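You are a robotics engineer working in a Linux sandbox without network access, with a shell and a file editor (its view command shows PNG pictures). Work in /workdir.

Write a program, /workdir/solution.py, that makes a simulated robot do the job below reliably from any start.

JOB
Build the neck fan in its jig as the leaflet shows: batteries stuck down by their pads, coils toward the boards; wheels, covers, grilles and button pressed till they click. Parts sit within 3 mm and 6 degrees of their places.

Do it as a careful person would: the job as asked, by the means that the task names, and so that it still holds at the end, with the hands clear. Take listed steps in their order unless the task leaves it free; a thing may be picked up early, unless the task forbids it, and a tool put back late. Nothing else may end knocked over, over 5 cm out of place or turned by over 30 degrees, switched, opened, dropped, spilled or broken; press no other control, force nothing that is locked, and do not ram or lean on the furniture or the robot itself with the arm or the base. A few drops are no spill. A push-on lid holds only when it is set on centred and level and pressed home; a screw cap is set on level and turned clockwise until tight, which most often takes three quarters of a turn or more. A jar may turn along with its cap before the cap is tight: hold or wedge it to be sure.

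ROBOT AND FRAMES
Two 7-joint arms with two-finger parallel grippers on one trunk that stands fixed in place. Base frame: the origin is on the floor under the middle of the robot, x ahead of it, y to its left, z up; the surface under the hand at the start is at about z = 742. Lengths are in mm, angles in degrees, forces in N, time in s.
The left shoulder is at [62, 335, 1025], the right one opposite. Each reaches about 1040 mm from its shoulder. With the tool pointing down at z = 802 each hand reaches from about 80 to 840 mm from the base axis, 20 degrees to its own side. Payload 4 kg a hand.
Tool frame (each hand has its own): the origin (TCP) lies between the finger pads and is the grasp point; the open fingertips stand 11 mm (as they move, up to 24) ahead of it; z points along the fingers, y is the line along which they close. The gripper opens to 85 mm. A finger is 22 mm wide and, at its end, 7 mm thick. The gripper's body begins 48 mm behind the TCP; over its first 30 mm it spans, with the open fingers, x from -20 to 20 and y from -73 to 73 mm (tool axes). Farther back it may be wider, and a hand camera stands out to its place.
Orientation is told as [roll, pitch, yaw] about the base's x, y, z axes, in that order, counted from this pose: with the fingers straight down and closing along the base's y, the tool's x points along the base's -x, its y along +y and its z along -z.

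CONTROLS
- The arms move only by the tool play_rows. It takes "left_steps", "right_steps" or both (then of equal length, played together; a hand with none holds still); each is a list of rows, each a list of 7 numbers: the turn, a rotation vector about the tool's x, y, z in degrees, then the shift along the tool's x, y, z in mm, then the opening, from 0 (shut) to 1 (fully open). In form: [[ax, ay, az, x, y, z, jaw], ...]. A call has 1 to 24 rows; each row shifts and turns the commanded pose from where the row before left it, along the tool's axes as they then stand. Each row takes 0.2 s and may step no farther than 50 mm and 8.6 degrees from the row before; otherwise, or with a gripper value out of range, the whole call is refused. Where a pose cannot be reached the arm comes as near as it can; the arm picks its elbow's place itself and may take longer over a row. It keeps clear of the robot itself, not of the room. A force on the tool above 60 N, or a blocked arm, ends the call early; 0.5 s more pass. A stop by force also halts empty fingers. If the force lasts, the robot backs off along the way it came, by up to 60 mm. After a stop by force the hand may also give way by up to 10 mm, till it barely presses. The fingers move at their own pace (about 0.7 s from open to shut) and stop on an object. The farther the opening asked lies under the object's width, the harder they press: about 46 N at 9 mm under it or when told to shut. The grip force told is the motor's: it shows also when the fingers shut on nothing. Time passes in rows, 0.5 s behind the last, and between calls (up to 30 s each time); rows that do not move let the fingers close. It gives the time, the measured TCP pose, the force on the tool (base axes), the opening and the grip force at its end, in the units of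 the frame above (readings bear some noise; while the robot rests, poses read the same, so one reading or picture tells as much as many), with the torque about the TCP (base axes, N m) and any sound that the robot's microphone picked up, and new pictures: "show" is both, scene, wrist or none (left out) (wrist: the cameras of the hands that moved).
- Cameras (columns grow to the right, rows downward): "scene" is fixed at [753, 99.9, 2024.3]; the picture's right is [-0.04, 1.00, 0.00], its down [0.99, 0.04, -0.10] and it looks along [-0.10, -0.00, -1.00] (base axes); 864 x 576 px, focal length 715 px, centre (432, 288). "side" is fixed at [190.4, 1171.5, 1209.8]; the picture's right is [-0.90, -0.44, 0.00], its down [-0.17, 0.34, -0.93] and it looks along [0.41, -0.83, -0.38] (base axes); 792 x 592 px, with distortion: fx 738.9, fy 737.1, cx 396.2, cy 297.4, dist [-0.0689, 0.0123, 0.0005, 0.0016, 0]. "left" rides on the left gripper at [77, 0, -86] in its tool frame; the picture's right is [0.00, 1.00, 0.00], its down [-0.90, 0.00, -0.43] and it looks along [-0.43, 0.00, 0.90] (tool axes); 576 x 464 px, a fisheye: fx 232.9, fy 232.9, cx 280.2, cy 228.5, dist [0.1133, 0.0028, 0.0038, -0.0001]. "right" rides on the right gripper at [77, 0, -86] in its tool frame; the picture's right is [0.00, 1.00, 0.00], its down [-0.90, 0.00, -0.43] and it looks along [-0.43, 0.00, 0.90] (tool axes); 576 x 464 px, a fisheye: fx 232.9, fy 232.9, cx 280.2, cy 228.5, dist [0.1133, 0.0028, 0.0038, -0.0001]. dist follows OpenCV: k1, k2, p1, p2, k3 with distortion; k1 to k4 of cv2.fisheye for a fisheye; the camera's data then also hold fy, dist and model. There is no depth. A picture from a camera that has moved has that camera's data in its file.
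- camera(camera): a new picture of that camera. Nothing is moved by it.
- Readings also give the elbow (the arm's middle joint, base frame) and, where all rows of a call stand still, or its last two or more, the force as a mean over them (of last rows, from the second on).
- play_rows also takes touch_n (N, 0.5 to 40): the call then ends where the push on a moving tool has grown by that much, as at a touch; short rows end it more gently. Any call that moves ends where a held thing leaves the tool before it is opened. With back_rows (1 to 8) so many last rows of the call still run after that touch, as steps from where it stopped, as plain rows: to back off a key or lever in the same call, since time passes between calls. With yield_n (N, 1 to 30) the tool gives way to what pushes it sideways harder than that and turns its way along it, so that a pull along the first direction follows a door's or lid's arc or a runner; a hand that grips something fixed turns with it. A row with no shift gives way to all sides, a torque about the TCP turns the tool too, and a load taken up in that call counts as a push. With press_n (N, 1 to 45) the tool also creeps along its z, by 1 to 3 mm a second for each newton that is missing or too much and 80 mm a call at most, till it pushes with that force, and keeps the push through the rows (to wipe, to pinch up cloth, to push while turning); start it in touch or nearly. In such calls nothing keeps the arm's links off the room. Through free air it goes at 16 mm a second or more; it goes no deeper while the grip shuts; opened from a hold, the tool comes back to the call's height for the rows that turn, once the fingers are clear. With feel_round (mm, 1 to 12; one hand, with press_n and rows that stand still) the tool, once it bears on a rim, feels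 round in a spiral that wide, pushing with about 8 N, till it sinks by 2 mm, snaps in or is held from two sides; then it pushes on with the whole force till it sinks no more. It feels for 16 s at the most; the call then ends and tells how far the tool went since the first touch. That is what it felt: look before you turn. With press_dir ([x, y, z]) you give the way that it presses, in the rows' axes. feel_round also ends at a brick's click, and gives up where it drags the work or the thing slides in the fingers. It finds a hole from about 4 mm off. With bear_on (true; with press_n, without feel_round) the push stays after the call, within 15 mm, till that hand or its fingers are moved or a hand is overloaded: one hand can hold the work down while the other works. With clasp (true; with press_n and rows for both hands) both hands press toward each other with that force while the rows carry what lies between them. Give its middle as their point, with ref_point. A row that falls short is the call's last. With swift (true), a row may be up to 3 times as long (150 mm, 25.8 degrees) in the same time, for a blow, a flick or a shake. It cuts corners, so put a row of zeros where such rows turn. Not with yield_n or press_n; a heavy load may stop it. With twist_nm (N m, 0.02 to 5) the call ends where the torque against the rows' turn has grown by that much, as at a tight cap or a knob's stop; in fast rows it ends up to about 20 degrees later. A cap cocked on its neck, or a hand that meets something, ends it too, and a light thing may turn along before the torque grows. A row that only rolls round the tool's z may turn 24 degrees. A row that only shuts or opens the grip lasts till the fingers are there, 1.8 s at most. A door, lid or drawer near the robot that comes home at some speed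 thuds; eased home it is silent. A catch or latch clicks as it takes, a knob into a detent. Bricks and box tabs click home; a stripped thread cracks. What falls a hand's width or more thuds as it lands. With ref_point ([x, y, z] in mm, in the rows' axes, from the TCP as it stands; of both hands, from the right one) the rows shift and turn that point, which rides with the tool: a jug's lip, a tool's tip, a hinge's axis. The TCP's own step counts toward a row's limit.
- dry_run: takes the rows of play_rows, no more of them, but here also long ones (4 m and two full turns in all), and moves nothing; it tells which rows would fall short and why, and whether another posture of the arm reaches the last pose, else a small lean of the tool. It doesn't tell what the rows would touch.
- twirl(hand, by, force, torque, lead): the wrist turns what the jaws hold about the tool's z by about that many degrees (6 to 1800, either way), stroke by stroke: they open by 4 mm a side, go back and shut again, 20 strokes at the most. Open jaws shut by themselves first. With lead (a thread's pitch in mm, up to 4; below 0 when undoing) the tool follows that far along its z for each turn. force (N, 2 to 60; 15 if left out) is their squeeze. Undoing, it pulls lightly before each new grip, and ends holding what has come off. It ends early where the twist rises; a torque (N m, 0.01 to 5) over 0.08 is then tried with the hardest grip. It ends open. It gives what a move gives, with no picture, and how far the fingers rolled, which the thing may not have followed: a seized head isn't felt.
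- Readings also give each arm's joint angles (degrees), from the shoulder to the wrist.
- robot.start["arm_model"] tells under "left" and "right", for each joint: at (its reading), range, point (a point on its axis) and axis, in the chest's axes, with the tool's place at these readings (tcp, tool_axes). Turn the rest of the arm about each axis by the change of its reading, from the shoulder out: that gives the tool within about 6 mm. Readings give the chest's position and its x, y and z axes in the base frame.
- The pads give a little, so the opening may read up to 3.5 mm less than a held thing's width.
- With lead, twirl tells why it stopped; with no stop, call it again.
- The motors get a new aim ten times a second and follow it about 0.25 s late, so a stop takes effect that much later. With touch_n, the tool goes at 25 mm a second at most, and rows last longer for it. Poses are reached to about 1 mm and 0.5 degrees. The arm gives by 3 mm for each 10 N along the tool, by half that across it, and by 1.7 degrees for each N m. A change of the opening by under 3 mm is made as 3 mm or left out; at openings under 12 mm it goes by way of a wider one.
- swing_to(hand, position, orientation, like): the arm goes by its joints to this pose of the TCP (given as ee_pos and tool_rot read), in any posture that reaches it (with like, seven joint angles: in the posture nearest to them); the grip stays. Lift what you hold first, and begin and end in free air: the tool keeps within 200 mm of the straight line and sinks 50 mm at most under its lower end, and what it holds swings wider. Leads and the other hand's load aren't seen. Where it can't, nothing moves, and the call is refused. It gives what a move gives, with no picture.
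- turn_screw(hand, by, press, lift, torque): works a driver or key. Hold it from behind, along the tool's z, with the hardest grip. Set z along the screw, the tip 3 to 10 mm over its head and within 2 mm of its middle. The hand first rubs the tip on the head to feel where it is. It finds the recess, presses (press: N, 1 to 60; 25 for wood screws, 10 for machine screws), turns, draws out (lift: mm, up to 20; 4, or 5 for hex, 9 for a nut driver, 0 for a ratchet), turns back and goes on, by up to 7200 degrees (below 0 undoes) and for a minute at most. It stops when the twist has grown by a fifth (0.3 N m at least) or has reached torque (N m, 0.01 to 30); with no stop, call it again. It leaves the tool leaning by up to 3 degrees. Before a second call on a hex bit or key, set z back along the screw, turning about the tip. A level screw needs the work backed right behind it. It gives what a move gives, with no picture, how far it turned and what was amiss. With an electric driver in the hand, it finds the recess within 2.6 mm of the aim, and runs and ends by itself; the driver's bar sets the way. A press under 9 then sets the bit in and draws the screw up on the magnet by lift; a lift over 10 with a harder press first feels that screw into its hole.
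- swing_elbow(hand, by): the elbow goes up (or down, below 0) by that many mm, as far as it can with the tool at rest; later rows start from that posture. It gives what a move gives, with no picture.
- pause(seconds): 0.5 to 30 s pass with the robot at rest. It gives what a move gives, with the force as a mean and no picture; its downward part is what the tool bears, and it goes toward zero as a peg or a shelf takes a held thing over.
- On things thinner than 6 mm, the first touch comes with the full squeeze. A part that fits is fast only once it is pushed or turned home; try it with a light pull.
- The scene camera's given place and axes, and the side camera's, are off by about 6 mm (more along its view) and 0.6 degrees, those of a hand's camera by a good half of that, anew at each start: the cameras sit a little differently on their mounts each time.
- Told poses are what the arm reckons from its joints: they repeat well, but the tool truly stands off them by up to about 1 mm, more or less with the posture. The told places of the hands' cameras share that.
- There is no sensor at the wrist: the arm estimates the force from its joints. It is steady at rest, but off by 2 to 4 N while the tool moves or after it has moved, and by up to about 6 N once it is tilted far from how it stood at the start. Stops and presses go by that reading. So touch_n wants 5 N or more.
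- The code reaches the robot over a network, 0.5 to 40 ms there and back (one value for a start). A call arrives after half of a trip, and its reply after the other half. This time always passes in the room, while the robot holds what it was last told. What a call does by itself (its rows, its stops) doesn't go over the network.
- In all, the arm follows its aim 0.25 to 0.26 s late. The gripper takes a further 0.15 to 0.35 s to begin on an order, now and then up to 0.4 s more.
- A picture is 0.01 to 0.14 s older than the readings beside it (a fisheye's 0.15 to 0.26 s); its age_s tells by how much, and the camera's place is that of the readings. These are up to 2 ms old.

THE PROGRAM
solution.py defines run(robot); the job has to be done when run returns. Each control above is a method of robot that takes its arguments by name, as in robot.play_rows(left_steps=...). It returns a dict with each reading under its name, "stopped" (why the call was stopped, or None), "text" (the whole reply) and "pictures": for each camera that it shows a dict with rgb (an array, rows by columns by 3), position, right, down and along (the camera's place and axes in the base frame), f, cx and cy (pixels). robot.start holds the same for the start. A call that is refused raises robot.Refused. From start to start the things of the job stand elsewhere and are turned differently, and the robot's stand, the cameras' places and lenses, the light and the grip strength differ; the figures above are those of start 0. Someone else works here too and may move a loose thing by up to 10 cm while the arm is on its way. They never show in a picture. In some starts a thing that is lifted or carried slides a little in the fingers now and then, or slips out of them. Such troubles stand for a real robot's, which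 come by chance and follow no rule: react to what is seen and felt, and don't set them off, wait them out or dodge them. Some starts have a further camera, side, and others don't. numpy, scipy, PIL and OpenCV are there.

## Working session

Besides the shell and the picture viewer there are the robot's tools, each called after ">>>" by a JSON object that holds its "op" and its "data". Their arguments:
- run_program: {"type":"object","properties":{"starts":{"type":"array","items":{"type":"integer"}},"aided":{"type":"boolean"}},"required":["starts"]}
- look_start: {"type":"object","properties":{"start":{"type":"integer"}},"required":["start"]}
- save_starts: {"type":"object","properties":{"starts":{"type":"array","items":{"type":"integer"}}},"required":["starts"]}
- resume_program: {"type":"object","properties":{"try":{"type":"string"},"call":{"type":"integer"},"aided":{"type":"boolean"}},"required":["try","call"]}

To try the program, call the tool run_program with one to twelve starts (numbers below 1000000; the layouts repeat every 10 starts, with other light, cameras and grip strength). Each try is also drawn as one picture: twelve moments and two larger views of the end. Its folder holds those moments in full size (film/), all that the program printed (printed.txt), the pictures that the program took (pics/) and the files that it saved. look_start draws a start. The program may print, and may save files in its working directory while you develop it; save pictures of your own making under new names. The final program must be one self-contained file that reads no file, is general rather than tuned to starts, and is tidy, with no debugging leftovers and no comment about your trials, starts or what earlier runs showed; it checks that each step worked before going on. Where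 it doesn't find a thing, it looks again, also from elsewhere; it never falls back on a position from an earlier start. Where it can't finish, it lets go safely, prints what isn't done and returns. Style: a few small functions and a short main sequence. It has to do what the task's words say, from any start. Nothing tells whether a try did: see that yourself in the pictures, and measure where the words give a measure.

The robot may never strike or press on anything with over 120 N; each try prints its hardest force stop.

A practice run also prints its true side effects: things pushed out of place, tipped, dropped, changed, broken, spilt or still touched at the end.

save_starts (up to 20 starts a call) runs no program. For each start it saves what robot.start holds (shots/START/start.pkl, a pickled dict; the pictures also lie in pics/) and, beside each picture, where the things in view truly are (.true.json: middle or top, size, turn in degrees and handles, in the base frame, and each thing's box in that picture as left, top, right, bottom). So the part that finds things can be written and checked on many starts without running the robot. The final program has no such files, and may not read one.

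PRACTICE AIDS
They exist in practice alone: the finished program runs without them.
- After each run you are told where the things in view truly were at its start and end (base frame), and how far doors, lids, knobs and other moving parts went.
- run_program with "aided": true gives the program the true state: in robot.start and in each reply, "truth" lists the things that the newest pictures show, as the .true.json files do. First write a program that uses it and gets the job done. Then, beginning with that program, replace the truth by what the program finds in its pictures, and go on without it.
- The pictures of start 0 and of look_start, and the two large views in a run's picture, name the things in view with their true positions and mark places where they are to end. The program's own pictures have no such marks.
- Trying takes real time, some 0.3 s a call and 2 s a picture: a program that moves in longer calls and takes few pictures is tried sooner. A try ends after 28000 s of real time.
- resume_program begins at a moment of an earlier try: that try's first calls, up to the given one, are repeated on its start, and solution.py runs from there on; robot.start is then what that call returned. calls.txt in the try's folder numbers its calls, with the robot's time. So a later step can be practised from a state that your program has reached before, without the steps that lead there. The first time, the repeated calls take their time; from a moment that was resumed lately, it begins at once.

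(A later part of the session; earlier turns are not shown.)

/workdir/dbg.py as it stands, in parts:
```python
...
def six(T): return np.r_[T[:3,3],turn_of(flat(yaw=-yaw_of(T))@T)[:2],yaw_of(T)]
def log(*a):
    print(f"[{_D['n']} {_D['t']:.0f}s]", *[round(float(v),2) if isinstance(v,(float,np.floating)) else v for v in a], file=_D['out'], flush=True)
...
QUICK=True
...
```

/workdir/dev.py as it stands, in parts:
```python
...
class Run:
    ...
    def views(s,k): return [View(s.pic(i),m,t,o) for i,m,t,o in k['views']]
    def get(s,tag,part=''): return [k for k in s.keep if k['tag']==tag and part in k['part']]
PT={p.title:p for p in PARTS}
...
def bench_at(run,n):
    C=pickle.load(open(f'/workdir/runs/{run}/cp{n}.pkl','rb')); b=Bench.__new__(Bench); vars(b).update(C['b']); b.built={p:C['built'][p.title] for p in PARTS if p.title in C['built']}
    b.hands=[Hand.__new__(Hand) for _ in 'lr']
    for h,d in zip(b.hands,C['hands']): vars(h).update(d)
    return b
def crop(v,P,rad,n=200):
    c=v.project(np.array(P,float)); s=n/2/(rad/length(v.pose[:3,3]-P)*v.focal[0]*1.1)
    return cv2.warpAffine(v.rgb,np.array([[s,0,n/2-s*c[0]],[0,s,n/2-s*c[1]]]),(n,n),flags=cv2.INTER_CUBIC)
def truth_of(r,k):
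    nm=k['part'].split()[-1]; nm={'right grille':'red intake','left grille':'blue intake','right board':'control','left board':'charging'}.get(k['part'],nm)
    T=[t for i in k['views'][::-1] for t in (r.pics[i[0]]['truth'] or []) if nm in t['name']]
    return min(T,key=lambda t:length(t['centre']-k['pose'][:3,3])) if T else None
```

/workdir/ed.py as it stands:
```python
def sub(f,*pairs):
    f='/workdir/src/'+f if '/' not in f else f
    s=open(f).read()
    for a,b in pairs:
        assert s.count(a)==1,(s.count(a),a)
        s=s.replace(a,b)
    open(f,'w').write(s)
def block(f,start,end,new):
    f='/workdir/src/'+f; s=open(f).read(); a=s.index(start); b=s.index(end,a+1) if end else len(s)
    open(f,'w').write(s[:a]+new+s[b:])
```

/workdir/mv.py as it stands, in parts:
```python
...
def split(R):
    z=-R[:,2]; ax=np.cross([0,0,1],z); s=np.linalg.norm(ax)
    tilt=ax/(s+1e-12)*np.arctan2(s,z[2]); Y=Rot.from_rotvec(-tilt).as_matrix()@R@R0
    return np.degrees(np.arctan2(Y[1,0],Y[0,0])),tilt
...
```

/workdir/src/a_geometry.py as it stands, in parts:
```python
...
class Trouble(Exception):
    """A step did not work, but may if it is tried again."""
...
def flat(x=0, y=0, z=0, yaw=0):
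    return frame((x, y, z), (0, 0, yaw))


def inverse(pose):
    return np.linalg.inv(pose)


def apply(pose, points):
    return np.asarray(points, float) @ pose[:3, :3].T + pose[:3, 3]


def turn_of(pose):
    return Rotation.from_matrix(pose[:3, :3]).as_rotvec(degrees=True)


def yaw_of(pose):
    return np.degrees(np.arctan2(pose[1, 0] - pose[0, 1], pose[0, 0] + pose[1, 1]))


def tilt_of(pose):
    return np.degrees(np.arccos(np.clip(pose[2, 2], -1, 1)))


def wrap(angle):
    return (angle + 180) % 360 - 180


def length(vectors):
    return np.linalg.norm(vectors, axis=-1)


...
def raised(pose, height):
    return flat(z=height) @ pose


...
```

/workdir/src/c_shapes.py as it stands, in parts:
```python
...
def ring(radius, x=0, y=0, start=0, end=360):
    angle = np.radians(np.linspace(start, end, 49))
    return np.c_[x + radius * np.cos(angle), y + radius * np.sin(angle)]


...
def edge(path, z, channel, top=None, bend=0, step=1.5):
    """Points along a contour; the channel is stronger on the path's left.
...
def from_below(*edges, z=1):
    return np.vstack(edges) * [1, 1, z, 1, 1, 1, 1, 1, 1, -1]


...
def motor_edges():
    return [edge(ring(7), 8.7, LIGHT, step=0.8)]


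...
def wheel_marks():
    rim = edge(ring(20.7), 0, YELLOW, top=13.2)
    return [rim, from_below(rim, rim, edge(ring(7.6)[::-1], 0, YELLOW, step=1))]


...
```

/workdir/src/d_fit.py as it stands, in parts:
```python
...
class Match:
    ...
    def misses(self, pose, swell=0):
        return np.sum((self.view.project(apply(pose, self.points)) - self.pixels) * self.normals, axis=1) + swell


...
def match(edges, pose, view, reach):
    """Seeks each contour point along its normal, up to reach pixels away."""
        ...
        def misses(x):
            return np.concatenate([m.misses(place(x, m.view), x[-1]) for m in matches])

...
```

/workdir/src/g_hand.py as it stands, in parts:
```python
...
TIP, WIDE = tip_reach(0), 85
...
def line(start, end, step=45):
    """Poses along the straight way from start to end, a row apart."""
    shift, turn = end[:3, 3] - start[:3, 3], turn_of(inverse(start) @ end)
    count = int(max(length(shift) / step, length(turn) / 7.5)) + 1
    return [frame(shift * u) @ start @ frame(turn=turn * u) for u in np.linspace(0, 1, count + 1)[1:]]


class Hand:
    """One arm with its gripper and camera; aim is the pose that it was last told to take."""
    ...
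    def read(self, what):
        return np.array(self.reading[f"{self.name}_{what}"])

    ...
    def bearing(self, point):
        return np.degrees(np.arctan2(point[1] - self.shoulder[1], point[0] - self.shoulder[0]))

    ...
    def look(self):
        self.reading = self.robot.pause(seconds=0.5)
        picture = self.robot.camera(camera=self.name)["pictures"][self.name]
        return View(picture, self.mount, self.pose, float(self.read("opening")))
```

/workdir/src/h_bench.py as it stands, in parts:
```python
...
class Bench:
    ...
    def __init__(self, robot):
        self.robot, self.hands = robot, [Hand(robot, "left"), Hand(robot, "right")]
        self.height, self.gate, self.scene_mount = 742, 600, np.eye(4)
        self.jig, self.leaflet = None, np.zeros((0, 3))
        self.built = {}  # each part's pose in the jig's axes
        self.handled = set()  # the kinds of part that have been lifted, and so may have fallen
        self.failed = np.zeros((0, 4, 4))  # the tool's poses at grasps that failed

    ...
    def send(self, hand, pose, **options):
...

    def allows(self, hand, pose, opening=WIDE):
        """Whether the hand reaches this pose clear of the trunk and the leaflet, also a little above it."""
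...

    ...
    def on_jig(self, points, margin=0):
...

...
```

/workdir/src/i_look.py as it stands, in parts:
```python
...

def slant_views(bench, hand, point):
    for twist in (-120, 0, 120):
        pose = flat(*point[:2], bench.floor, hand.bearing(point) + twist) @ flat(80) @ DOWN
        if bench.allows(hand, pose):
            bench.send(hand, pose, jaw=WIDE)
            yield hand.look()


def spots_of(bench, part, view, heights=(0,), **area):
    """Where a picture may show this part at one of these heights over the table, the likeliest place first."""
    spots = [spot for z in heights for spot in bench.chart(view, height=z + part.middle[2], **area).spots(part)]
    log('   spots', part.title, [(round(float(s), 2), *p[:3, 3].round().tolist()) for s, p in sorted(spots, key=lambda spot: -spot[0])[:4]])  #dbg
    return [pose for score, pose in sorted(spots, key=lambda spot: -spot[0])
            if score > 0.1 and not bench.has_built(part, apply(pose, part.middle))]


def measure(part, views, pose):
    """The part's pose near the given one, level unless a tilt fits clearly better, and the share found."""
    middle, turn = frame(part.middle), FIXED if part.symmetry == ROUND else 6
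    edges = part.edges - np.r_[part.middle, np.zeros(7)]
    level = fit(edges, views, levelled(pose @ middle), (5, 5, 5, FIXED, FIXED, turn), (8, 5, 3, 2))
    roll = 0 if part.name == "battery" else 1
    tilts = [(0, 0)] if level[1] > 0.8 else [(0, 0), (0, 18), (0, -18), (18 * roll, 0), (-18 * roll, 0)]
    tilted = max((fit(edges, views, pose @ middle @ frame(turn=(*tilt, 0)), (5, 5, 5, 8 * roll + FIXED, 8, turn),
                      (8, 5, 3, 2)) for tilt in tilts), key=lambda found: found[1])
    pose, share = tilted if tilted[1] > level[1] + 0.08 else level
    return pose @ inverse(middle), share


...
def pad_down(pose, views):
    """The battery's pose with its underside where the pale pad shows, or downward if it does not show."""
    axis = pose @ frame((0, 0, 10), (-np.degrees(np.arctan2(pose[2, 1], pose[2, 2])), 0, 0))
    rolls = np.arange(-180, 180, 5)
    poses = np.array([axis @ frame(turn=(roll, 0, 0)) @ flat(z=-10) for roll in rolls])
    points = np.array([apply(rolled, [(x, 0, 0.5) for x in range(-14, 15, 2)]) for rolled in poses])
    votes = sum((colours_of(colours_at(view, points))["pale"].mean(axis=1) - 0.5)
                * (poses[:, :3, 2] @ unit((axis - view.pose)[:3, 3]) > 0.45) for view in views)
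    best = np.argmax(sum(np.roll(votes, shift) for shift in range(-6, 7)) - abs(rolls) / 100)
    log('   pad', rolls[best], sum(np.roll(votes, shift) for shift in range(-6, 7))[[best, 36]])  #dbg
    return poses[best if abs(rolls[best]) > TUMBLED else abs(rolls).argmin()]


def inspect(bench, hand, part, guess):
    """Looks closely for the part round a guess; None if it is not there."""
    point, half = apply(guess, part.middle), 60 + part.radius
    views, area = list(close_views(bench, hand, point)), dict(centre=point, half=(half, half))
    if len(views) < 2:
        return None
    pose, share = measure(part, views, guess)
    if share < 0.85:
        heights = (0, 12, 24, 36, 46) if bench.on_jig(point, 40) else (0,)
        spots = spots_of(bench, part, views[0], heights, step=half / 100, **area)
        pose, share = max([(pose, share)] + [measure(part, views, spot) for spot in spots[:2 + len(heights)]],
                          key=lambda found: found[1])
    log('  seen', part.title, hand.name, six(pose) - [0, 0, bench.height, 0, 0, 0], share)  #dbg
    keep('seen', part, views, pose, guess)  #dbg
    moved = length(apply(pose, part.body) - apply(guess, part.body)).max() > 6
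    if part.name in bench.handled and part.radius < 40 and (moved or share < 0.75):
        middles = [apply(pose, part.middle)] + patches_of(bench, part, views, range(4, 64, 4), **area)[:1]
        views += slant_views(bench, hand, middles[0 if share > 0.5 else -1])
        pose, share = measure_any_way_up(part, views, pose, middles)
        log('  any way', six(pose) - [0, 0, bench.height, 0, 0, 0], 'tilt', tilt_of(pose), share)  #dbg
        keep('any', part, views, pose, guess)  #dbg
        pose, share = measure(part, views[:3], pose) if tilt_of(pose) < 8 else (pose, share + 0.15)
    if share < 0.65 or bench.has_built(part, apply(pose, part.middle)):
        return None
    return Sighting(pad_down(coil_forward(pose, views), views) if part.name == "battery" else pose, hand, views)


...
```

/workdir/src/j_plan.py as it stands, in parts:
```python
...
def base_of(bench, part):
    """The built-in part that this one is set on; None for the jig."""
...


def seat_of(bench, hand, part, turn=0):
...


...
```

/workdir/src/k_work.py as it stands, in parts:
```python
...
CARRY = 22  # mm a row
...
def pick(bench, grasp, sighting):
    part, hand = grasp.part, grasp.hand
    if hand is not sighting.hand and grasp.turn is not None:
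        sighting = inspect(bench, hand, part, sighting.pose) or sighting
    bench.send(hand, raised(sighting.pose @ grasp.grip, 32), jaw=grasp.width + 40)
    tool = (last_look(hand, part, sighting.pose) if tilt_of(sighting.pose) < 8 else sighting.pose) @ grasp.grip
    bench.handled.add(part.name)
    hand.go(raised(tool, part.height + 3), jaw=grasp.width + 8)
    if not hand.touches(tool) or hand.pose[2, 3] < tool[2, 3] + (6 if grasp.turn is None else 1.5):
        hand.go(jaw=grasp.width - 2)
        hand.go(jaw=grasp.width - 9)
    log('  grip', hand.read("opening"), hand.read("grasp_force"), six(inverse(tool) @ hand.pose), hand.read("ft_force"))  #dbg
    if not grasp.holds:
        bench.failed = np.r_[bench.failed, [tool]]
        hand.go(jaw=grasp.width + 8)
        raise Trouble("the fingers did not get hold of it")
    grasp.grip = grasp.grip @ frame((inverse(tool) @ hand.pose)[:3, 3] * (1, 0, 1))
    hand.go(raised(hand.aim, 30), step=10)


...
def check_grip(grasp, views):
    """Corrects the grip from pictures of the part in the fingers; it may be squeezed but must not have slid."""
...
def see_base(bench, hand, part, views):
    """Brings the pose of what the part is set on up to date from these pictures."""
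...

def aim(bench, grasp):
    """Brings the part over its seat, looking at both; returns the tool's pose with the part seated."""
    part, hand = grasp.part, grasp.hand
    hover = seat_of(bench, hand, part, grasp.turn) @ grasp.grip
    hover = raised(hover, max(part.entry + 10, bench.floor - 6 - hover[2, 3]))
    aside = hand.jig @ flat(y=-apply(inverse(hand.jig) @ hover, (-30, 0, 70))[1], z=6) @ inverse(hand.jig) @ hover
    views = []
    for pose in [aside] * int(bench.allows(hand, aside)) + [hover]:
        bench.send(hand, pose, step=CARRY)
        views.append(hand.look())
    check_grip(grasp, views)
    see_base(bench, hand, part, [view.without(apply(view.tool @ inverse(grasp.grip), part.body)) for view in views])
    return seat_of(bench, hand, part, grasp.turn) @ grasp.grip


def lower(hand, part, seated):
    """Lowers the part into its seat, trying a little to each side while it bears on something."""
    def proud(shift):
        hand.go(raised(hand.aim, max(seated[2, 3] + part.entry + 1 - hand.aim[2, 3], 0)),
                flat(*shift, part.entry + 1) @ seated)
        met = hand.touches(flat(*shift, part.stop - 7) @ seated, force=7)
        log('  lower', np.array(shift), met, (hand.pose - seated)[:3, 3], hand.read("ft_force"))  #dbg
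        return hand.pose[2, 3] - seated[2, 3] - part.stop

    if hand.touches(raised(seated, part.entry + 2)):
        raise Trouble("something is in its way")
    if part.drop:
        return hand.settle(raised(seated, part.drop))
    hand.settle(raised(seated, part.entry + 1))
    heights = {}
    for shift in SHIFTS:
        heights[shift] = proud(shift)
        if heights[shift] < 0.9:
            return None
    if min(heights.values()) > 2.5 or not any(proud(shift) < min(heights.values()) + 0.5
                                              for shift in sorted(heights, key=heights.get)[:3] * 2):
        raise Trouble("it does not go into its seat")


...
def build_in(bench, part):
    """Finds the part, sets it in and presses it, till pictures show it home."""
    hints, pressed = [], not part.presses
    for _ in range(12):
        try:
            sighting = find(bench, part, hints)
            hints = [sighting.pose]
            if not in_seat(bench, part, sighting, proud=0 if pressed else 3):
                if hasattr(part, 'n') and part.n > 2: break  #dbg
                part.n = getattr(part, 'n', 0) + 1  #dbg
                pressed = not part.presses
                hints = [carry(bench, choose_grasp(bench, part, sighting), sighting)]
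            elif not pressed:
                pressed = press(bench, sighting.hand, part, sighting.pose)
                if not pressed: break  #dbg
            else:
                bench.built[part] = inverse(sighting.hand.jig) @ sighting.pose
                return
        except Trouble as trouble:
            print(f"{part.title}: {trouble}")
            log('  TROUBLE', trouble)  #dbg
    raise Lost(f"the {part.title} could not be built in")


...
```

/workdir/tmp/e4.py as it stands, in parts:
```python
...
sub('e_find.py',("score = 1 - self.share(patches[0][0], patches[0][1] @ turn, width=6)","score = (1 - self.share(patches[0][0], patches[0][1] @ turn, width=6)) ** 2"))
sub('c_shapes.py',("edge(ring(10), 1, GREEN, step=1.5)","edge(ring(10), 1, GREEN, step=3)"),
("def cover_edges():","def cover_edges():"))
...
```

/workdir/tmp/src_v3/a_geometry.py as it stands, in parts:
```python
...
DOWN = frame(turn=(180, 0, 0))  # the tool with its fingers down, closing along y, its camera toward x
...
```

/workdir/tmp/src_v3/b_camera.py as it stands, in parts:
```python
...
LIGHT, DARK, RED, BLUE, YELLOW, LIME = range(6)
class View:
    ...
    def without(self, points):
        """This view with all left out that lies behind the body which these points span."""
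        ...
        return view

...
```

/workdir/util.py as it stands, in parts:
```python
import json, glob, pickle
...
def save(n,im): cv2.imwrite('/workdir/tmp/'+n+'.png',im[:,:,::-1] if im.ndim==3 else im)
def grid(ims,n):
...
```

```bash
cd /workdir && python3 - <<'EOF'
from ed import *
s=open('src/i_look.py').read().replace('range(-6, 7)','range(-4, 5)'); open('src/i_look.py','w').write(s)
block('i_look.py','def slant_views(','def spots_of(','''def slant_views(bench, hand, point, yaw):
    """Pictures of a point from four sides, from lower down."""
    for twist in sorted(np.clip(wrap(yaw - hand.bearing(point) + np.arange(0, 360, 90)), -140, 140)):
        pose = flat(*point[:2], bench.floor, hand.bearing(point) + twist) @ flat(80) @ DOWN
        if bench.allows(hand, pose):
            bench.send(hand, pose, jaw=WIDE)
            yield hand.look()


''')
sub('i_look.py',('middles[0 if share > 0.5 else -1])','middles[0 if share > 0.5 else -1], yaw_of(pose))'))
sub('k_work.py',("                if hasattr(part, 'n') and part.n > 2: break  #dbg\n                part.n = getattr(part, 'n', 0) + 1  #dbg\n",''),
("                if not pressed: break  #dbg\n",''),("    for _ in range(12):\n","    for _ in range(12):\n        if QUICK and _ > 7: break  #dbg\n"))
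EOF
cat > tmp/drop.py <<'EOF'
_rng=np.random.default_rng(); _S=dict(left=None,done=set()); _pick=pick; _move=Hand.move; _look=Hand.look; _bi=build_in
def pick(bench,grasp,s):
    _S['left']=None; _pick(bench,grasp,s)
    if grasp.part.title not in _S['done']: _S['done'].add(grasp.part.title); _S['left']=_rng.uniform(0,9); _S['w']=grasp.width
def _lk(s):
    if _S['left'] is not None: _S['left']-=.7
    return _look(s)
def _mv(s,*poses,jaw=None,step=45,**o):
    if jaw is not None: _S['left']=None
    if _S['left'] is None or o or not poses: return _move(s,*poses,jaw=jaw,step=step,**o)
    path=[s.aim]
    for p in poses: path+=line(path[-1],p,step)
    if _S['left']>.2*len(path)+.4: _S['left']-=.2*len(path)+.4; return _move(s,*poses,step=step)
    n=int(max(0,min(_S['left']/.2,len(path)))); _S['left']=None
    path=(path+[path[-1]]*6)[:n+5]
    rows=[np.r_[turn_of(inverse(a)@b),(inverse(a)@b)[:3,3],(s.jaw if i<n else _S['w']+4)/WIDE].tolist() for i,(a,b) in enumerate(zip(path,path[1:]))]
    k=len(rows)%24
    for c in [rows[:k]]*(k>0)+[rows[i:i+24] for i in range(k,len(rows),24)]: s.reading=s.robot.play_rows(**{s.name+'_steps':c})
    s.aim=s.pose; _move(s); _move(s); log('  FORCED DROP',six(inverse(s.jig)@s.pose)[:3]); raise Trouble('dropped')
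Hand.move=_mv; Hand.look=_lk
def build_in(bench,part):
    if part.base!='jig' and not base_of(bench,part): return
    try: _bi(bench,part)
    except Lost as e: log('  LOST',e)
EOF
./build.sh tmp/drop.py
```

```text
1416 solution.py
```

>>> {"op": "run_program", "data": {"starts": [14,11], "aided": true}}

```text
start 14: the program ran to its end; ended at 3234 s after 1779 calls; force stops 0; side effects: none; picture: runs/024_start14/film.png
truly, at the start (base frame, mm): left bare shell middle [693.0, 178.0, 753.0], turned -105.0 degrees; blower motor middle [718.0, 533.0, 749.0], turned 18.0 degrees; window plate middle [498.0, 222.0, 747.0], turned -76.0 degrees; padded battery middle [549.0, -388.0, 752.0], turned 94.0 degrees; charging board middle [849.0, 156.0, 747.0], turned -44.0 degrees; right bare shell middle [447.0, -157.0, 753.0], turned -42.0 degrees; blower motor middle [612.0, -443.0, 749.0], turned 6.0 degrees; window plate middle [630.0, -333.0, 747.0], turned -86.0 degrees; padded battery middle [701.0, -329.0, 752.0], turned -101.0 degrees; control board middle [659.0, -402.0, 747.0], turned -71.0 degrees; neck band middle [844.0, 429.0, 748.0], turned -46.0 degrees; blower wheel middle [371.0, 201.0, 749.0], turned 24.0 degrees; left shell cover middle [752.0, 292.0, 750.0], turned -97.0 degrees; blue intake grille middle [642.0, 422.0, 747.0], turned -158.0 degrees; blower wheel middle [517.0, -494.0, 749.0], turned 31.0 degrees; right shell cover middle [695.0, -200.0, 751.0], turned 62.0 degrees
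truly, at the end (base frame, mm): left bare shell middle [657.0, 51.0, 765.0], turned -93.0 degrees; blower motor middle [718.0, 533.0, 749.0], turned 18.0 degrees; window plate middle [588.0, 61.0, 779.0], turned -92.0 degrees; padded battery middle [646.0, -92.0, 766.0], turned -3.0 degrees; charging board middle [712.0, 51.0, 769.0], turned -94.0 degrees; right bare shell middle [648.0, -87.0, 765.0], turned -93.0 degrees; blower motor middle [579.0, -88.0, 763.0], turned -27.0 degrees; window plate middle [579.0, -88.0, 779.0], turned -94.0 degrees; padded battery middle [655.0, 57.0, 766.0], turned -3.0 degrees; control board middle [703.0, -92.0, 769.0], turned -94.0 degrees; neck band middle [755.0, -23.0, 766.0], turned -93.0 degrees; blower wheel middle [585.0, 63.0, 766.0], turned 179.0 degrees; left shell cover middle [695.0, 141.0, 750.0], turned 82.0 degrees; blue intake grille middle [642.0, 422.0, 747.0], turned -158.0 degrees; blower wheel middle [579.0, -88.0, 766.0], turned 61.0 degrees; right shell cover middle [648.0, -87.0, 781.0], turned -93.0 degrees
right shell: dropped
left shell: dropped
right motor: dropped
left motor: the fingers did not get hold of it
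left motor: the fingers did not get hold of it
left motor: the fingers did not get hold of it
left motor: the fingers did not get hold of it
left motor: the fingers did not get hold of it
left motor: the fingers did not get hold of it
left motor: the fingers did not get hold of it
left motor: the fingers did not get hold of it
right wheel: dropped
left wheel: dropped
left wheel: the fingers did not get hold of it
left wheel: the fingers did not get hold of it
left wheel: the fingers did not get hold of it
right window plate: dropped
left window plate: dropped
right battery: it slipped out of the fingers
left battery: dropped
right board: dropped
left board: dropped
neck band: dropped
right cover: dropped
left cover: dropped
right button: dropped
right grille: dropped
Not done: left motor, left wheel, left cover, left grille

start 11: the program ran to its end; ended at 5373 s after 2959 calls; force stops 0; side effects: none; picture: runs/024_start11/film.png
truly, at the start (base frame, mm): left bare shell middle [418.0, 155.0, 757.0], turned -158.0 degrees; blower motor middle [579.0, 688.0, 753.0], turned -60.0 degrees; window plate middle [677.0, 533.0, 751.0], turned -22.0 degrees; padded battery middle [760.0, -316.0, 756.0], turned -157.0 degrees; charging board middle [658.0, 428.0, 751.0], turned -59.0 degrees; right bare shell middle [615.0, 27.0, 757.0], turned -89.0 degrees; blower motor middle [423.0, 14.0, 753.0], turned 44.0 degrees; window plate middle [809.0, -296.0, 751.0], turned 10.0 degrees; padded battery middle [500.0, -133.0, 755.0], turned -85.0 degrees; control board middle [681.0, -251.0, 751.0], turned -76.0 degrees; neck band middle [808.0, 689.0, 752.0], turned -9.0 degrees; blower wheel middle [526.0, 468.0, 752.0], turned -76.0 degrees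; left shell cover middle [408.0, 411.0, 753.0], turned 20.0 degrees; blue intake grille middle [577.0, 627.0, 750.0], turned 14.0 degrees; blower wheel middle [600.0, -181.0, 752.0], turned 53.0 degrees; right shell cover middle [649.0, -66.0, 755.0], turned -85.0 degrees
truly, at the end (base frame, mm): left bare shell middle [616.0, 280.0, 769.0], turned -88.0 degrees; blower motor middle [538.0, 266.0, 765.0], turned 83.0 degrees; window plate middle [422.0, 197.0, 751.0], turned -92.0 degrees; padded battery middle [608.0, -216.0, 756.0], turned -153.0 degrees; charging board middle [671.0, 285.0, 773.0], turned -88.0 degrees; right bare shell middle [657.0, 153.0, 773.0], turned 33.0 degrees; blower motor middle [543.0, 300.0, 766.0], turned -3.0 degrees; window plate middle [558.0, 136.0, 775.0], turned 91.0 degrees; padded battery middle [612.0, 287.0, 769.0], turned 2.0 degrees; control board middle [417.0, 30.0, 751.0], turned 35.0 degrees; neck band middle [721.0, 215.0, 770.0], turned -86.0 degrees; blower wheel middle [551.0, 284.0, 777.0], turned -177.0 degrees; left shell cover middle [605.0, 264.0, 778.0], turned -87.0 degrees; blue intake grille middle [577.0, 627.0, 750.0], turned 14.0 degrees; blower wheel middle [550.0, 136.0, 764.0], turned -49.0 degrees; right shell cover middle [618.0, 135.0, 784.0], turned -91.0 degrees
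: dropped
left shell: dropped
right motor: dropped
right motor: the fingers did not get hold of it
right motor: the fingers did not get hold of it
right motor: the fingers did not get hold of it
right motor: the fingers did not get hold of it
right motor: the fingers did not get hold of it
left motor: dropped
left motor: the fingers did not get hold of it
left motor: the fingers did not get hold of it
left motor: the fingers did not get hold of it
left motor: the fingers did not get hold of it
left motor: the fingers did not get hold of it
left motor: the fingers did not get hold of it
left wheel: dropped
right window plate: dropped
left window plate: dropped
left window plate: something is in its way
left window plate: it does not go into its seat
left window plate: it does not go into its seat
left window plate: something is in its way
left window plate: something is in its way
left window plate: it does not go into its seat
right battery: something is in its way
right battery: something is in its way
right battery: something is in its way
right battery: something is in its way
right battery: something is in its way
right battery: something is in its way
right battery: something is in its way
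right battery: something is in its way
left battery: dropped
left battery: it slipped out of the fingers
left battery: the fingers did not get hold of it
left battery: the fingers did not get hold of it
left battery: the fingers did not get hold of it
left battery: the fingers did not get hold of it
left battery: the fingers did not get hold of it
left battery: the fingers did not get hold of it
left battery: the fingers did not get hold of it
right board: dropped
right board: something is in its way
right board: something is in its way
right board: something is in its way
right board: something is in its way
right board: something is in its way
right board: something is in its way
left board: dropped
neck band: dropped
right cover: dropped
left cover: dropped
left cover: the fingers did not get hold of it
left cover: the fingers did not get hold of it
left cover: the fingers did not get hold of it
left cover: the fingers did not get hold of it
left cover: the fingers did not get hold of it
left cover: the fingers did not get hold of it
left cover: the fingers did not get hold of it
Not done: right motor, left motor, right wheel, left wheel, left window plate, right battery, left battery, right board, right cover, left cover, right button, right grille, left grille
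```

```bash
cd /workdir && cat > brief.py <<'EOF'
import sys,re
# brief.py RUN 'part title' [max lines] [skip regex]
L=open(f'/workdir/runs/{sys.argv[1]}/out.txt').read().splitlines()
a=next(i for i,l in enumerate(L) if 'PART '+sys.argv[2] in l) if sys.argv[2] else 0
n=int(sys.argv[3]) if len(sys.argv)>3 else 30; skip=sys.argv[4] if len(sys.argv)>4 else r'press \[|last look|coil| base |true held|SOUND'
for l in L[a+1:]:
    if 'PART' in l or n==0: break
    if re.search(skip,l): continue
    l=re.sub(r'\s+',' ',l).replace('[ ','[').replace('.0,',',').replace('.0)',')').replace('-0. ','0 ').replace(' 0. ',' 0 ')
    if ' ways ' in l: w=eval(l.split('ways')[1]); l=l.split('ways')[0]+'ways '+str(w[0])+str(sorted({x[0]//15:x for x in sorted(w,key=lambda x:x[2])}.values(),key=lambda x:-x[2])[:3])
    print(re.sub(r' \d+s\]',']',l)[:170]); n-=1
EOF
python3 brief.py 024_start14 'left motor' 10; echo; python3 brief.py 024_start14 'left wheel' 34; echo; python3 brief.py 024_start14 'left cover' 24
```

```text
[289] spots left motor [(0.97, 780, -136, 743), (0.95, 716, 542, 743), (0.93, 792, 92, 743), (0.85, 664, -400, 743)]
[299] spots left motor [(0.37, 780, -137, 743), (0.24, 749, -82, 767), (0.23, 753, -86, 779), (0.23, 756, -90, 789)]
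[299] seen left motor right [786.65 -136.1 6.29 -7.63 -47.82 -1.38] 0.48
[306] ways (34, 0.07, -51)[(43, 0.54, 23), (90, 0.55, 23), (110, 0.81, 21)]
[306] any way [738.43 -79.44 21.65 -28.34 -85.68 -165.9 ] tilt 90.25 0.55
[306] grasp right turn None pitch 98.25 cost 0 280.58 [19.99 728.61 782.18 -0.29 -8.65 -24.44]
[313] grip 27.5 0.5 [4.04 0.14 -17.37 -0.25 0.32 0.1 ] [1.2 -0.1 2.3]
[314] TROUBLE the fingers did not get hold of it
[323] spots left motor [(0.48, 781, -138, 743), (0.34, 771, -31, 789), (0.3, 773, -27, 779), (0.22, 779, -134, 755)]
[323] seen left motor right [735.75 -78.48 20.2 -23.62 -93.18 143.12] 0.8

[586] spots left wheel [(0.92, 574, -86, 743), (0.78, 368, 204, 743), (0.01, 390, 192, 743), (0, 792, 84, 743)]
[595] spots left wheel [(0.99, 370, 202, 743), (0, 395, 211, 743), (0, 390, 185, 743), (0, 366, 175, 743)]
[595] seen left wheel left [370.55 201.46 0.14 0 0 0 ] 0.84
[595] grasp right turn 300 pitch 0.0 cost 1.07 1.48 [59.7 615.54 772.23 0 0 0.3 ]
[607] seen left wheel right [369.85 201.34 0.14 0 0 0. ] 0.89
[614] grip 38.8 42.1 [-0.09 -0.09 0.15 0 0.2 -0.1 ] [0.9 0.6 0.1]
[621] FORCED DROP [-82.53 75.32 62.55]
[621] TROUBLE dropped
[631] spots left wheel [(0.34, 585, 68, 767), (0.24, 584, 68, 755), (0.13, 587, 67, 779), (0.12, 585, 66, 743)]
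[631] seen left wheel right [584.46 70.98 25.03 27.61 7.3 1.23] 0.58
[641] ways (28, 0.63, 189)[(150, 0.41, 285), (28, 0.63, 189)]
[641] any way [586.33 64.62 36.96 43.8 -143.61 -89.34] tilt 150.14 0.41
[644] spots left wheel [(0.92, 574, -86, 743), (0.27, 580, 74, 743), (0.02, 558, 94, 743), (0.01, 554, 68, 743)]
[654] spots left wheel [(0.32, 586, 68, 767), (0.26, 586, 66, 755), (0.13, 585, 66, 743), (0.12, 586, 72, 789)]
[654] seen left wheel left [584.72 70.7 25.31 27.23 8.68 0 ] 0.56
[666] ways (28, 0.58, 264)[(28, 0.57, 271), (150, 0.32, 217)]
[666] any way [584.73 70.58 25.16 28.43 -1.32 21.16] tilt 28.46 0.57
[666] CHECK left wheel [-2.94 9.05 7.59 26.51 10.36 -0.06] rise 17.36 [-85.52 84.26 13.24 28.43 -1.32 24.21]
[666] grasp left turn None pitch 32.0 cost 40 149.52 [-26.9 591.1 794.78 -1.46 -3.49 -42.3 ]
[675] grip 39.5 38.6 [0.62 -0.56 -4.28 -0.27 0.43 -0.05] [-3.4 2.4 6.3]
[678] set down [456. -12. 742.85 0 0. -10.82] [-0.04 0.37 -0.43] [-11.8 65.8 -59.1 102. 43.3 30.1 42.9]
[689] spots left wheel [(0.35, 456, -13, 743), (0, 536, -53, 743), (0, 434, -30, 743), (0, 481, -22, 743)]
[689] seen left wheel left [455.72 -12.68 0.49 0 0. 0 ] 0.52
[701] ways (0, 0.71, 368)[(180, 0.95, 664), (0, 0.71, 368)]
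[701] any way [455.72 -12.73 13.19 -105.85 145.32 -123.04] tilt 179.78 0.95
[701] grasp left turn None pitch 139.78 cost 0 140.07 [-41.45 529.65 768.3 25.4 30.9 -39.46]
[710] grip 40.8 40.8 [0.25 -0.41 -0.73 -0.15 0.1 -0.09] [-0.9 1.5 0.5]
[714] set down [430.92 -100.18 761.82 -33.89 58.7 12. ] [-0.08 0 1.61] [82.3 83.5 13.4 48.9 45. 92.8 -134.9]
[725] spots left wheel [(0.98, 422, -112, 743), (0, 448, -107, 743), (0, 438, -132, 743), (0, 419, -86, 743)]
[725] seen left wheel left [421.94 -112.12 0.25 0 0 0 ] 0.89
[737] ways (1, 0.87, 590)[(1, 0.9, 595)]
[737] any way [421.94 -112.35 0.03 0.39 0.41 136. ] tilt 0.57 0.9
[737] grasp left turn 180 pitch 0.0 cost 0.32 0.44 [-50.69 571.38 772.34 0 0 6.69]
[744] grip 39.5 39.9 [-0.11 0.28 0.14 0.2 -0.1 -0.1 ] [0.3 1.3 -1.6]

[1461] spots left cover [(0.66, 684, 310, 743), (0.24, 580, 72, 743), (0.17, 572, -82, 743), (0.15, 710, 316, 743)]
[1470] seen left cover left [683.83 306.12 0.32 0 0 -6.95] 1.0
[1470] grasp left turn 0 pitch 0.0 cost 0.85 2.14 [-2.65 690.08 768.06 0 0 -4.31]
[1477] grip 51.5 43.2 [0.55 -0.21 -1.19 0.2 0.2 -0.1 ] [-1.6 1.8 0.8]
[1481] FORCED DROP [-6.58 40.02 79.04]
[1481] TROUBLE dropped
[1491] spots left cover [(0.31, 588, 60, 767), (0.28, 598, 57, 779), (0.27, 580, -87, 779), (0.25, 577, -95, 767)]
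[1491] seen left cover left [625.69 145.62 -12.77 0 0 0.46] 0.37
[1494] spots left cover [(0.23, 580, 70, 743), (0.23, 626, 146, 743), (0.17, 572, -82, 743), (0.15, 630, 72, 743)]
[1504] spots left cover [(0.28, 590, 61, 767), (0.24, 631, 136, 755), (0.23, 630, 141, 743), (0.23, 584, 63, 755)]
[1504] seen left cover left [587.83 61.71 24.36 0 0 -3.54] 0.39
[1513] spots left cover [(0.24, 637, 145, 755), (0.24, 632, 143, 743), (0.19, 635, 140, 767), (0.14, 583, 58, 755)]
[1513] seen left cover left [628.78 145.13 -10.4 -0.51 -9.09 -8.2 ] 0.35
[1526] spots left cover [(0.32, 582, -88, 779), (0.29, 577, -90, 767), (0.23, 717, -95, 767), (0.21, 708, -98, 779)]
[1526] seen left cover right [731.13 -101.43 31.4 0 0. 173. ] 0.33
[1535] spots left cover [(0.33, 582, -88, 779), (0.3, 575, -86, 767), (0.25, 716, -98, 767), (0.23, 709, -96, 779)]
[1535] seen left cover right [578.81 -87.95 30.45 0 0. -2.65] 0.52
[1538] spots left cover [(0.23, 580, 72, 743), (0.22, 626, 146, 743), (0.18, 572, -82, 743), (0.15, 630, 72, 743)]
[1548] spots left cover [(0.29, 590, 61, 767), (0.24, 630, 142, 743), (0.23, 631, 137, 755), (0.2, 584, 61, 755)]
[1548] seen left cover left [587.79 61.8 24.73 0 0 -3.53] 0.38
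[1557] spots left cover [(0.25, 631, 146, 743), (0.23, 634, 143, 755), (0.19, 639, 138, 767), (0.13, 581, 59, 755)]
[1557] seen left cover left [626.55 145.48 2.83 0 0 -8.04] 0.32
[1569] spots left cover [(0.3, 582, -86, 779), (0.27, 575, -88, 767), (0.23, 717, -92, 767), (0.21, 707, -96, 755)]
[1569] seen left cover right [578.81 -87.78 30.5 0 0 -2.79] 0.49
```

```bash
cd /workdir && python3 brief.py 024_start11 'right shell' 22; echo; python3 brief.py 024_start11 'left motor' 22;
```

```text
[86] spots right shell [(0.55, 544, 22, 746), (0.42, 398, 222, 746), (0.18, 572, 18, 746), (0.17, 450, 98, 746)]
[96] seen right shell left [545.35 19.87 0.27 0 0 1.2 ] 0.99
[96] grasp left turn 0 pitch 0.0 cost 0.24 0.88 [-29.67 624.15 774.02 0 0 30.87]
[103] grip 48.8 27.3 [0.03 0.36 -0.35 -0.2 0.09 -0.05] [-1. -0.5 1.6]
[110] held [-0.25 0.43 0.05 0.01 0.16 -0.13 -0.02 0.17] 0.88 | [-0.31 0.98 0.55] 0.89
[114] FORCED DROP [-24.5 -75.16 39.05]
[114] TROUBLE dropped
[117] set down [545.35 19.87 746.72 0 0 1.2 ] [0.25 0.09 10.59] [22.2 58.5 -16.5 62.8 16.1 60.8 -40.2]
[128] seen right shell left [544.93 20.94 0.33 0 0 1.12] 0.98
[128] grasp left turn 0 pitch 0.0 cost 0.24 0.87 [-29.61 623.31 774.08 0 0 30.72]
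[135] grip 48.8 27.4 [-0.55 0.25 -1.16 0.1 0.3 -0.02] [0.6 0.1 2.6]
[142] held [-1.03 0.29 0.07 0 -0.06 -0.01 -0.02 0.16] 0.91 | [-1.13 1.16 0.34] 0.91
[146] lower [0 0] True [0.75 -0.44 0.92] [-2.5 0.1 -0.3]
[148] lower [0.8 0 ] True [0.75 0.66 0.62] [-1.1 0 1. ]
[159] seen right shell left [552.16 133.6 12.22 0 0 2.11] 0.99
[159] CHECK right shell [0.75 0.69 0.62 0 0 -0.05] rise 0.63 [-81.65 -74.31 0.62 0 0 -0.05]

[494] spots left motor [(0.98, 580, 684, 746), (0.78, 662, 430, 746), (0.68, 470, 38, 746), (0.62, 570, 178, 746)]
[503] seen left motor left [578.47 688.12 -0.56 0 0 0 ] 1.0
[503] grasp left turn 330 pitch 0.0 cost 0.06 0.6 [34.63 630.13 773.17 0 0 -4.63]
[510] grip 13.9 41.5 [0.39 0.1 0.13 0 0 0.2 ] [-0.8 -0.2 1.4]
[518] FORCED DROP [-81.25 73.58 63.15]
[518] TROUBLE dropped
[528] spots left motor [(0.47, 505, 320, 746), (0.32, 513, 225, 746), (0.23, 508, 318, 758), (0.23, 516, 228, 758)]
[528] seen left motor left [518.83 223.56 4. -13. -31.19 5.18] 0.67
[540] ways (31, 0.52, 30)[(13, 0.47, 43), (34, 0.53, 42), (47, 0.54, 34)]
[540] any way [515.01 224.42 2.43 -7.27 11. 134.55] tilt 13.18 0.47
[543] spots left motor [(0.79, 662, 428, 746), (0.71, 470, 38, 746), (0.64, 570, 178, 746), (0.55, 506, 320, 746)]
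[552] spots left motor [(0.4, 663, 432, 746), (0, 720, 407, 746), (0, 708, 449, 746), (0, 668, 368, 746)]
[552] seen left motor left [667.77 433.78 6.55 23.93 -54.22 4.54] 0.73
[564] ways (55, 0.42, 6)[(37, 0.6, 49), (29, 0.55, 35), (55, 0.42, 6)]
[564] any way [658.4 429.34 -0.64 18.4 -31.71 176.98] tilt 36.66 0.6
[564] grasp left turn None pitch 19.71 cost 0 181.94 [10.33 614.29 771.14 -19.93 17. -23.87]
[571] grip 10.0 0.1 [-0.4 1.23 -4.44 0.15 -0.07 0.01] [-0.4 1. -0.3]
[572] TROUBLE the fingers did not get hold of it
[581] spots left motor [(0.39, 663, 432, 746), (0, 632, 481, 746), (0, 724, 404, 746), (0, 605, 407, 746)]
[581] seen left motor left [667.47 433.33 4.91 22.75 -52.04 4.26] 0.79
[593] ways (54, 0.41, 16)[(39, 0.57, 53), (28, 0.53, 31), (54, 0.45, 20)]
[593] any way [657.82 429.24 -1.09 29.7 -24.91 158.64] tilt 38.76 0.57
```

```bash
cd /workdir && python3 - <<'EOF'
import glob,re
for f in sorted(glob.glob('runs/0*/out.txt')):
    L=open(f).read().splitlines(); part='';g=None;h=None;n=0
    for i,l in enumerate(L):
        m=re.match(r'\[(\d+) (\d+)s\]',l)
        if not m: continue
        c,t=map(int,m.groups())
        if 'PART' in l: part=l.split('PART')[1]
        if ' grip ' in l: g=(c,t); h=False; n+=1
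        if ' held [' in l: h=True
        if 'left the tool' in l and 'STOP' in l: print(f[5:16],part,'lift',n,'calls',c-g[0],'t',t-g[1],'after aim' if h else '',re.search(r'row \d+',l).group(), [re.sub(r'\s+',' ',x.split(']',1)[1])[:70] for x in L[i:i+8] if ' seen ' in x][:1])
EOF
python3 - <<'EOF'
from dev import *
r=Run('024_start11'); ims=[]
for p,i in (('right motor',1),('left motor',1),('left battery',3),('left cover',2)):
    k=r.get('seen',p)[i]; t=truth_of(r,dict(k,pose=k['extra'])); print(p,k['n'],t and (t['centre'],t['tilt']),six(k['pose']))
    ims+=[crop(v,t['centre'],45 if 'motor' in p else 90,300) for v in r.views(k)]
save('t',grid(ims,3))
EOF
```

```text
008_start17  right window plate lift 12 calls 2 t 4  row 13 [' seen right window plate left [866.04 442.53 5.19 -0. 0. 20.08] 0.09']
010_start12  left window plate lift 10 calls 5 t 7 after aim row 4 [' seen left window plate left [574.22 343.03 -5.06 0. 0. 13.57] 0.04']
019_start10  right board lift 4 calls 2 t 3  row 10 [' seen right board right [ 664.81 -138.53 47.42 0. 0. 40.17] 0.05']
021_start13  left shell lift 3 calls 8 t 11 after aim row 7 [' seen left shell left [572.82 5.85 13.43 0.18 -1.62 0.69] 0.99']
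021_start13  left window plate lift 11 calls 1 t 1  row 4 [' seen left window plate left [521.79 430.33 0.46 -0. -0. 81.8 ] 1.0']
021_start16  right motor lift 4 calls 5 t 9  row 5 [' seen right motor right [540.66 172.67 11.92 0. -0. 0. ] 1.0']
021_start5/  right cover lift 19 calls 2 t 4  row 10 [' seen right cover right [513.28 -34.19 0.35 0. -0. 10.29] 1.0']
021_start5/  left grille lift 26 calls 62 t 93 after aim row 1 [' seen left grille left [735.22 541.04 1.11 -0. 0. -0. ] 1.0']
023_start12  right wheel lift 4 calls 2 t 7  row 24 [' seen right window plate right [ 716.12 -142.05 0.25 -0. 0. 69.69] 1.0']
023_start17  left motor lift 5 calls 2 t 7  row 24 [' seen right wheel left [418.86 48.18 0.08 0. 0. 0. ] 0.89']
024_start11  left battery lift 53 calls 13 t 17 after aim row 3 [' seen left battery left [ 611.41 282.94 14.36 0. -0. -177.85] 1.0']
024_start14  right battery lift 29 calls 10 t 16 after aim row 1 [' seen right battery right [645.36 -91.34 13.93 -0. 0. -2.84] 1.0']
right motor 230 ([554.0, 203.0, 750.0], 176) [518.85 216.28 749.7   14.33 -29.34  -4.87]
left motor 528 ([552.0, 295.0, 767.0], 162) [518.83 223.56 750.44 -13.   -31.19   5.18]
left battery 1993 ([611.0, 284.0, 769.0], 0) [609.32 283.96 760.67  -0.     0.     2.39]
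left cover 2869 ([608.0, 266.0, 779.0], 26) [539.03 272.31 774.09  26.48  -1.52   2.02]
```

View /workdir/tmp/t.png

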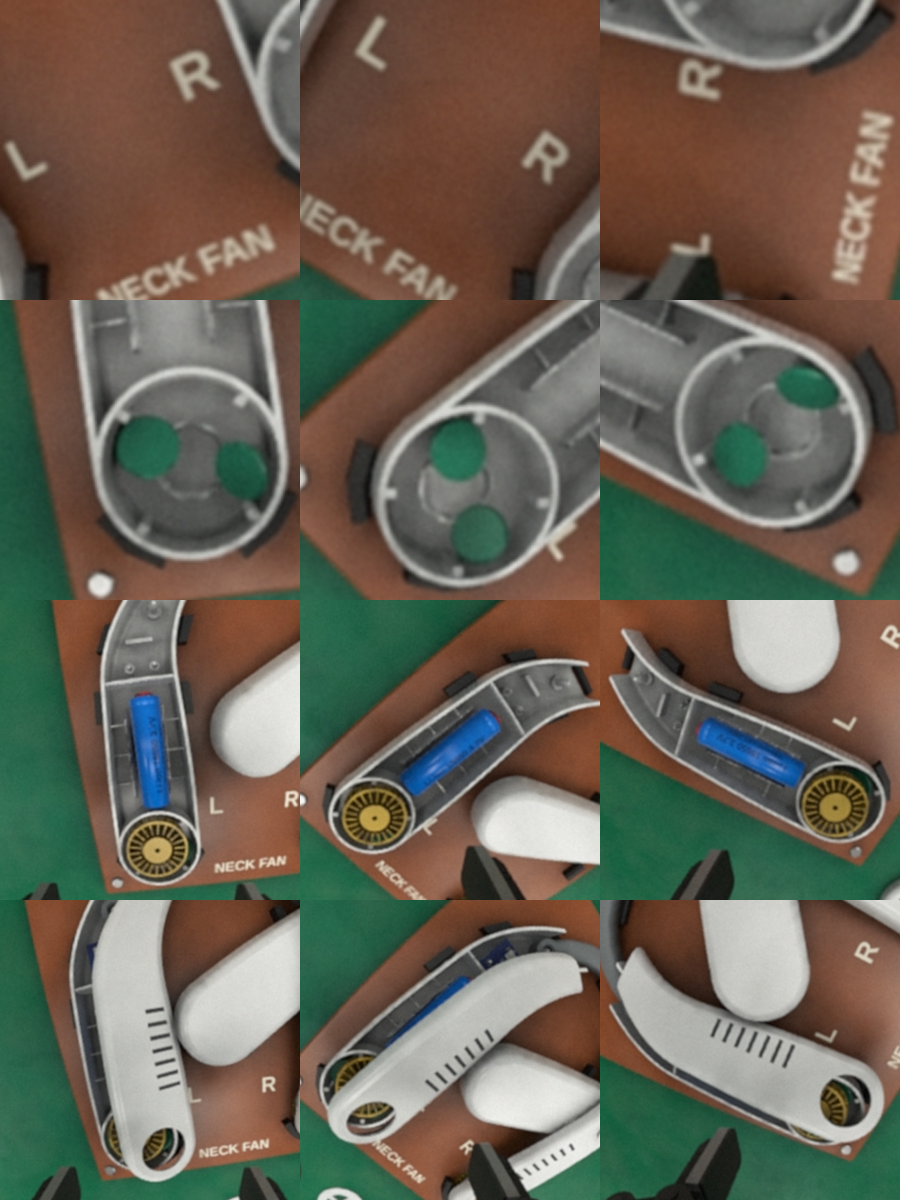

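```bash
cd /workdir && python3 - <<'EOF'
from ed import *
sub('c_shapes.py',
('''    return [edge(ring(7), 8.7, LIGHT, step=0.8)]''','''    return [edge(ring(7), 8.7, LIGHT, step=1.1), edge(ring(7), 8.7, RED, step=1.1),
            edge(ring(1.2)[::-1], 8.7, LIGHT, top=13.6, step=0.4)]'''),
('from_below(rim, rim, edge(','from_below(rim, edge(ring(20.7), 0, YELLOW), edge('))
EOF
python3 - <<'EOF'
from dev import *
import collections
E=motor_edges(); E2=edge(ring(1.2),8.7,DARK,top=13.6,step=.4)
for name in sorted(glob.glob('runs/021_*')):
    r=Run(name[5:]); o=[]
    for k in r.get('seen','motor')[:4]+r.get('pre','motor')[:1]:
        V=r.views(k); o.append([round(float(np.mean(np.concatenate([m.weights*(abs(m.misses(k['pose']))<1) for m in [match(e,k['pose'],v,2) for v in V]]))),1) for e in E+[E2]])
    print(name,o)
EOF
```

```text
runs/021_start11 [[0.8, 1.0, 0.8, 0.9], [1.0, 1.0, 0.7, 0.7], [0.9, 0.3, 0.7, 0.9], [1.0, 1.0, 0.7, 0.8], [1.0, 0.9, 0.5, 0.4]]
runs/021_start13 [[1.0, 1.0, 0.9, 0.8], [0.9, 0.5, 0.8, 0.8], [1.0, 1.0, 0.9, 0.9], [1.0, 0.4, 0.8, 0.7], [0.8, 1.0, 0.6, 0.4]]
runs/021_start14 [[1.0, 1.0, 0.7, 0.6], [0.9, 0.5, 0.8, 0.8], [0.4, 0.0, 0.0, 0.0], [1.0, 1.0, 0.7, 0.9], [0.9, 1.0, 0.6, 0.4]]
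runs/021_start16 [[1.0, 1.0, 0.8, 0.8], [1.0, 1.0, 0.7, 0.8], [0.9, 0.6, 0.7, 0.9], [0.9, 0.5, 0.6, 0.7], [1.0, 0.9, 0.6, 0.7]]
runs/021_start18 [[1.0, 1.0, 0.9, 0.9], [0.9, 0.5, 0.8, 0.8], [0.9, 1.0, 0.8, 0.7], [0.8, 0.4, 0.7, 0.8], [1.0, 1.0, 0.6, 0.5]]
runs/021_start5 [[1.0, 1.0, 0.9, 0.9], [0.9, 0.7, 0.8, 0.8], [1.0, 1.0, 0.7, 0.9], [1.0, 0.4, 0.8, 0.8], [0.9, 1.0, 0.5, 0.4]]
```

```bash
cd /workdir && python3 - <<'EOF'
from ed import *
sub('c_shapes.py',('LIGHT, step=1.1), edge(ring(7), 8.7, RED, step=1.1)','LIGHT, step=1), edge(ring(7), 8.7, RED, step=2)'),('top=13.6, step=0.4','top=13.6, step=0.3'))
sub('h_bench.py',('''        self.handled = set()  # the kinds of part that have been lifted, and so may have fallen
''',''))
sub('i_look.py',('def inspect(bench, hand, part, guess):','def inspect(bench, hand, part, guess, handled=False):'),
('''    if part.name in bench.handled and part.radius < 40 and (moved or share < 0.75):''','''    if handled and (part.marks or part.name == "battery") and (moved or share < 0.7):'''),
('''    if share < 0.65 or bench''','''    if share < 0.62 or bench'''),
('''tilted if tilted[1] > level[1] + 0.08 else level''','''tilted if tilted[1] > level[1] + 0.08 and tilt_of(tilted[0]) < 45 else level'''),
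('part, guess)\n        if sighting','part, guess, bool(hints))\n        if sighting'))
block('k_work.py','def aim(','def lower(','''def aim(bench, grasp):
    """Brings the part over its seat, looking at both; returns the tool's pose with the part seated."""
    part, hand = grasp.part, grasp.hand
    bench.send(hand, raised(seat_of(bench, hand, part, grasp.turn) @ grasp.grip, part.entry + 6), step=CARRY)
    view = hand.look()
    check_grip(grasp, [view])
    see_base(bench, hand, part, [view.without(apply(view.tool @ inverse(grasp.grip), part.body))])
    return seat_of(bench, hand, part, grasp.turn) @ grasp.grip


''')
sub('k_work.py',('    bench.handled.add(part.name)\n',''))
EOF
python3 - <<'EOF'
from dev import *
import time
r=Run('021_start5'); b=bench_at('021_start5',0); b.built={}
r2=Run('024_start14')
K=[(r,k) for k in r.get('seen')[::2]]+[(r2,k) for k in r2.get('seen','left motor')[:1]]
for title in ('right motor','right wheel','right window plate','right battery','right board','left board','right button','right grille','left grille'):
    part=PT[title]; out=[]
    for rr,k in K:
        V=rr.views(k); point=apply(k['pose'],PT[k['part']].middle); half=60+part.radius
        sp=spots_of(b,part,V[0],(0,12,30) if b.on_jig(point,40) else (0,),centre=point,half=(half,half),step=half/100)
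        for s in sp[:2]:
            pose,sh=measure(part,V,s)
            if sh>.5: out.append((round(float(sh),2),round(tilt_of(pose)),k['part'].replace('right ','R').replace('left ','L'),tuple((inverse(b.jig)@pose)[:2,3].round().astype(int).tolist())))
    true=[(inverse(b.jig)@k['pose'])[:2,3] for k in r.get('seen',part.name if part.name in('motor','wheel','window plate','battery') else title)]
    print(title,sorted([o for o in out if min(length(np.array(o[3])-true))>6],reverse=True)[:4])
EOF
```

```text
right motor [(0.7, 0, 'Lwindow plate', (217, 435)), (0.69, 0, 'Rwindow plate', (-298, -188)), (0.54, 45, 'Rboard', (102, -456))]
right wheel []
right window plate []
right battery []
right board []
left board []
right button []
right grille []
left grille []
```

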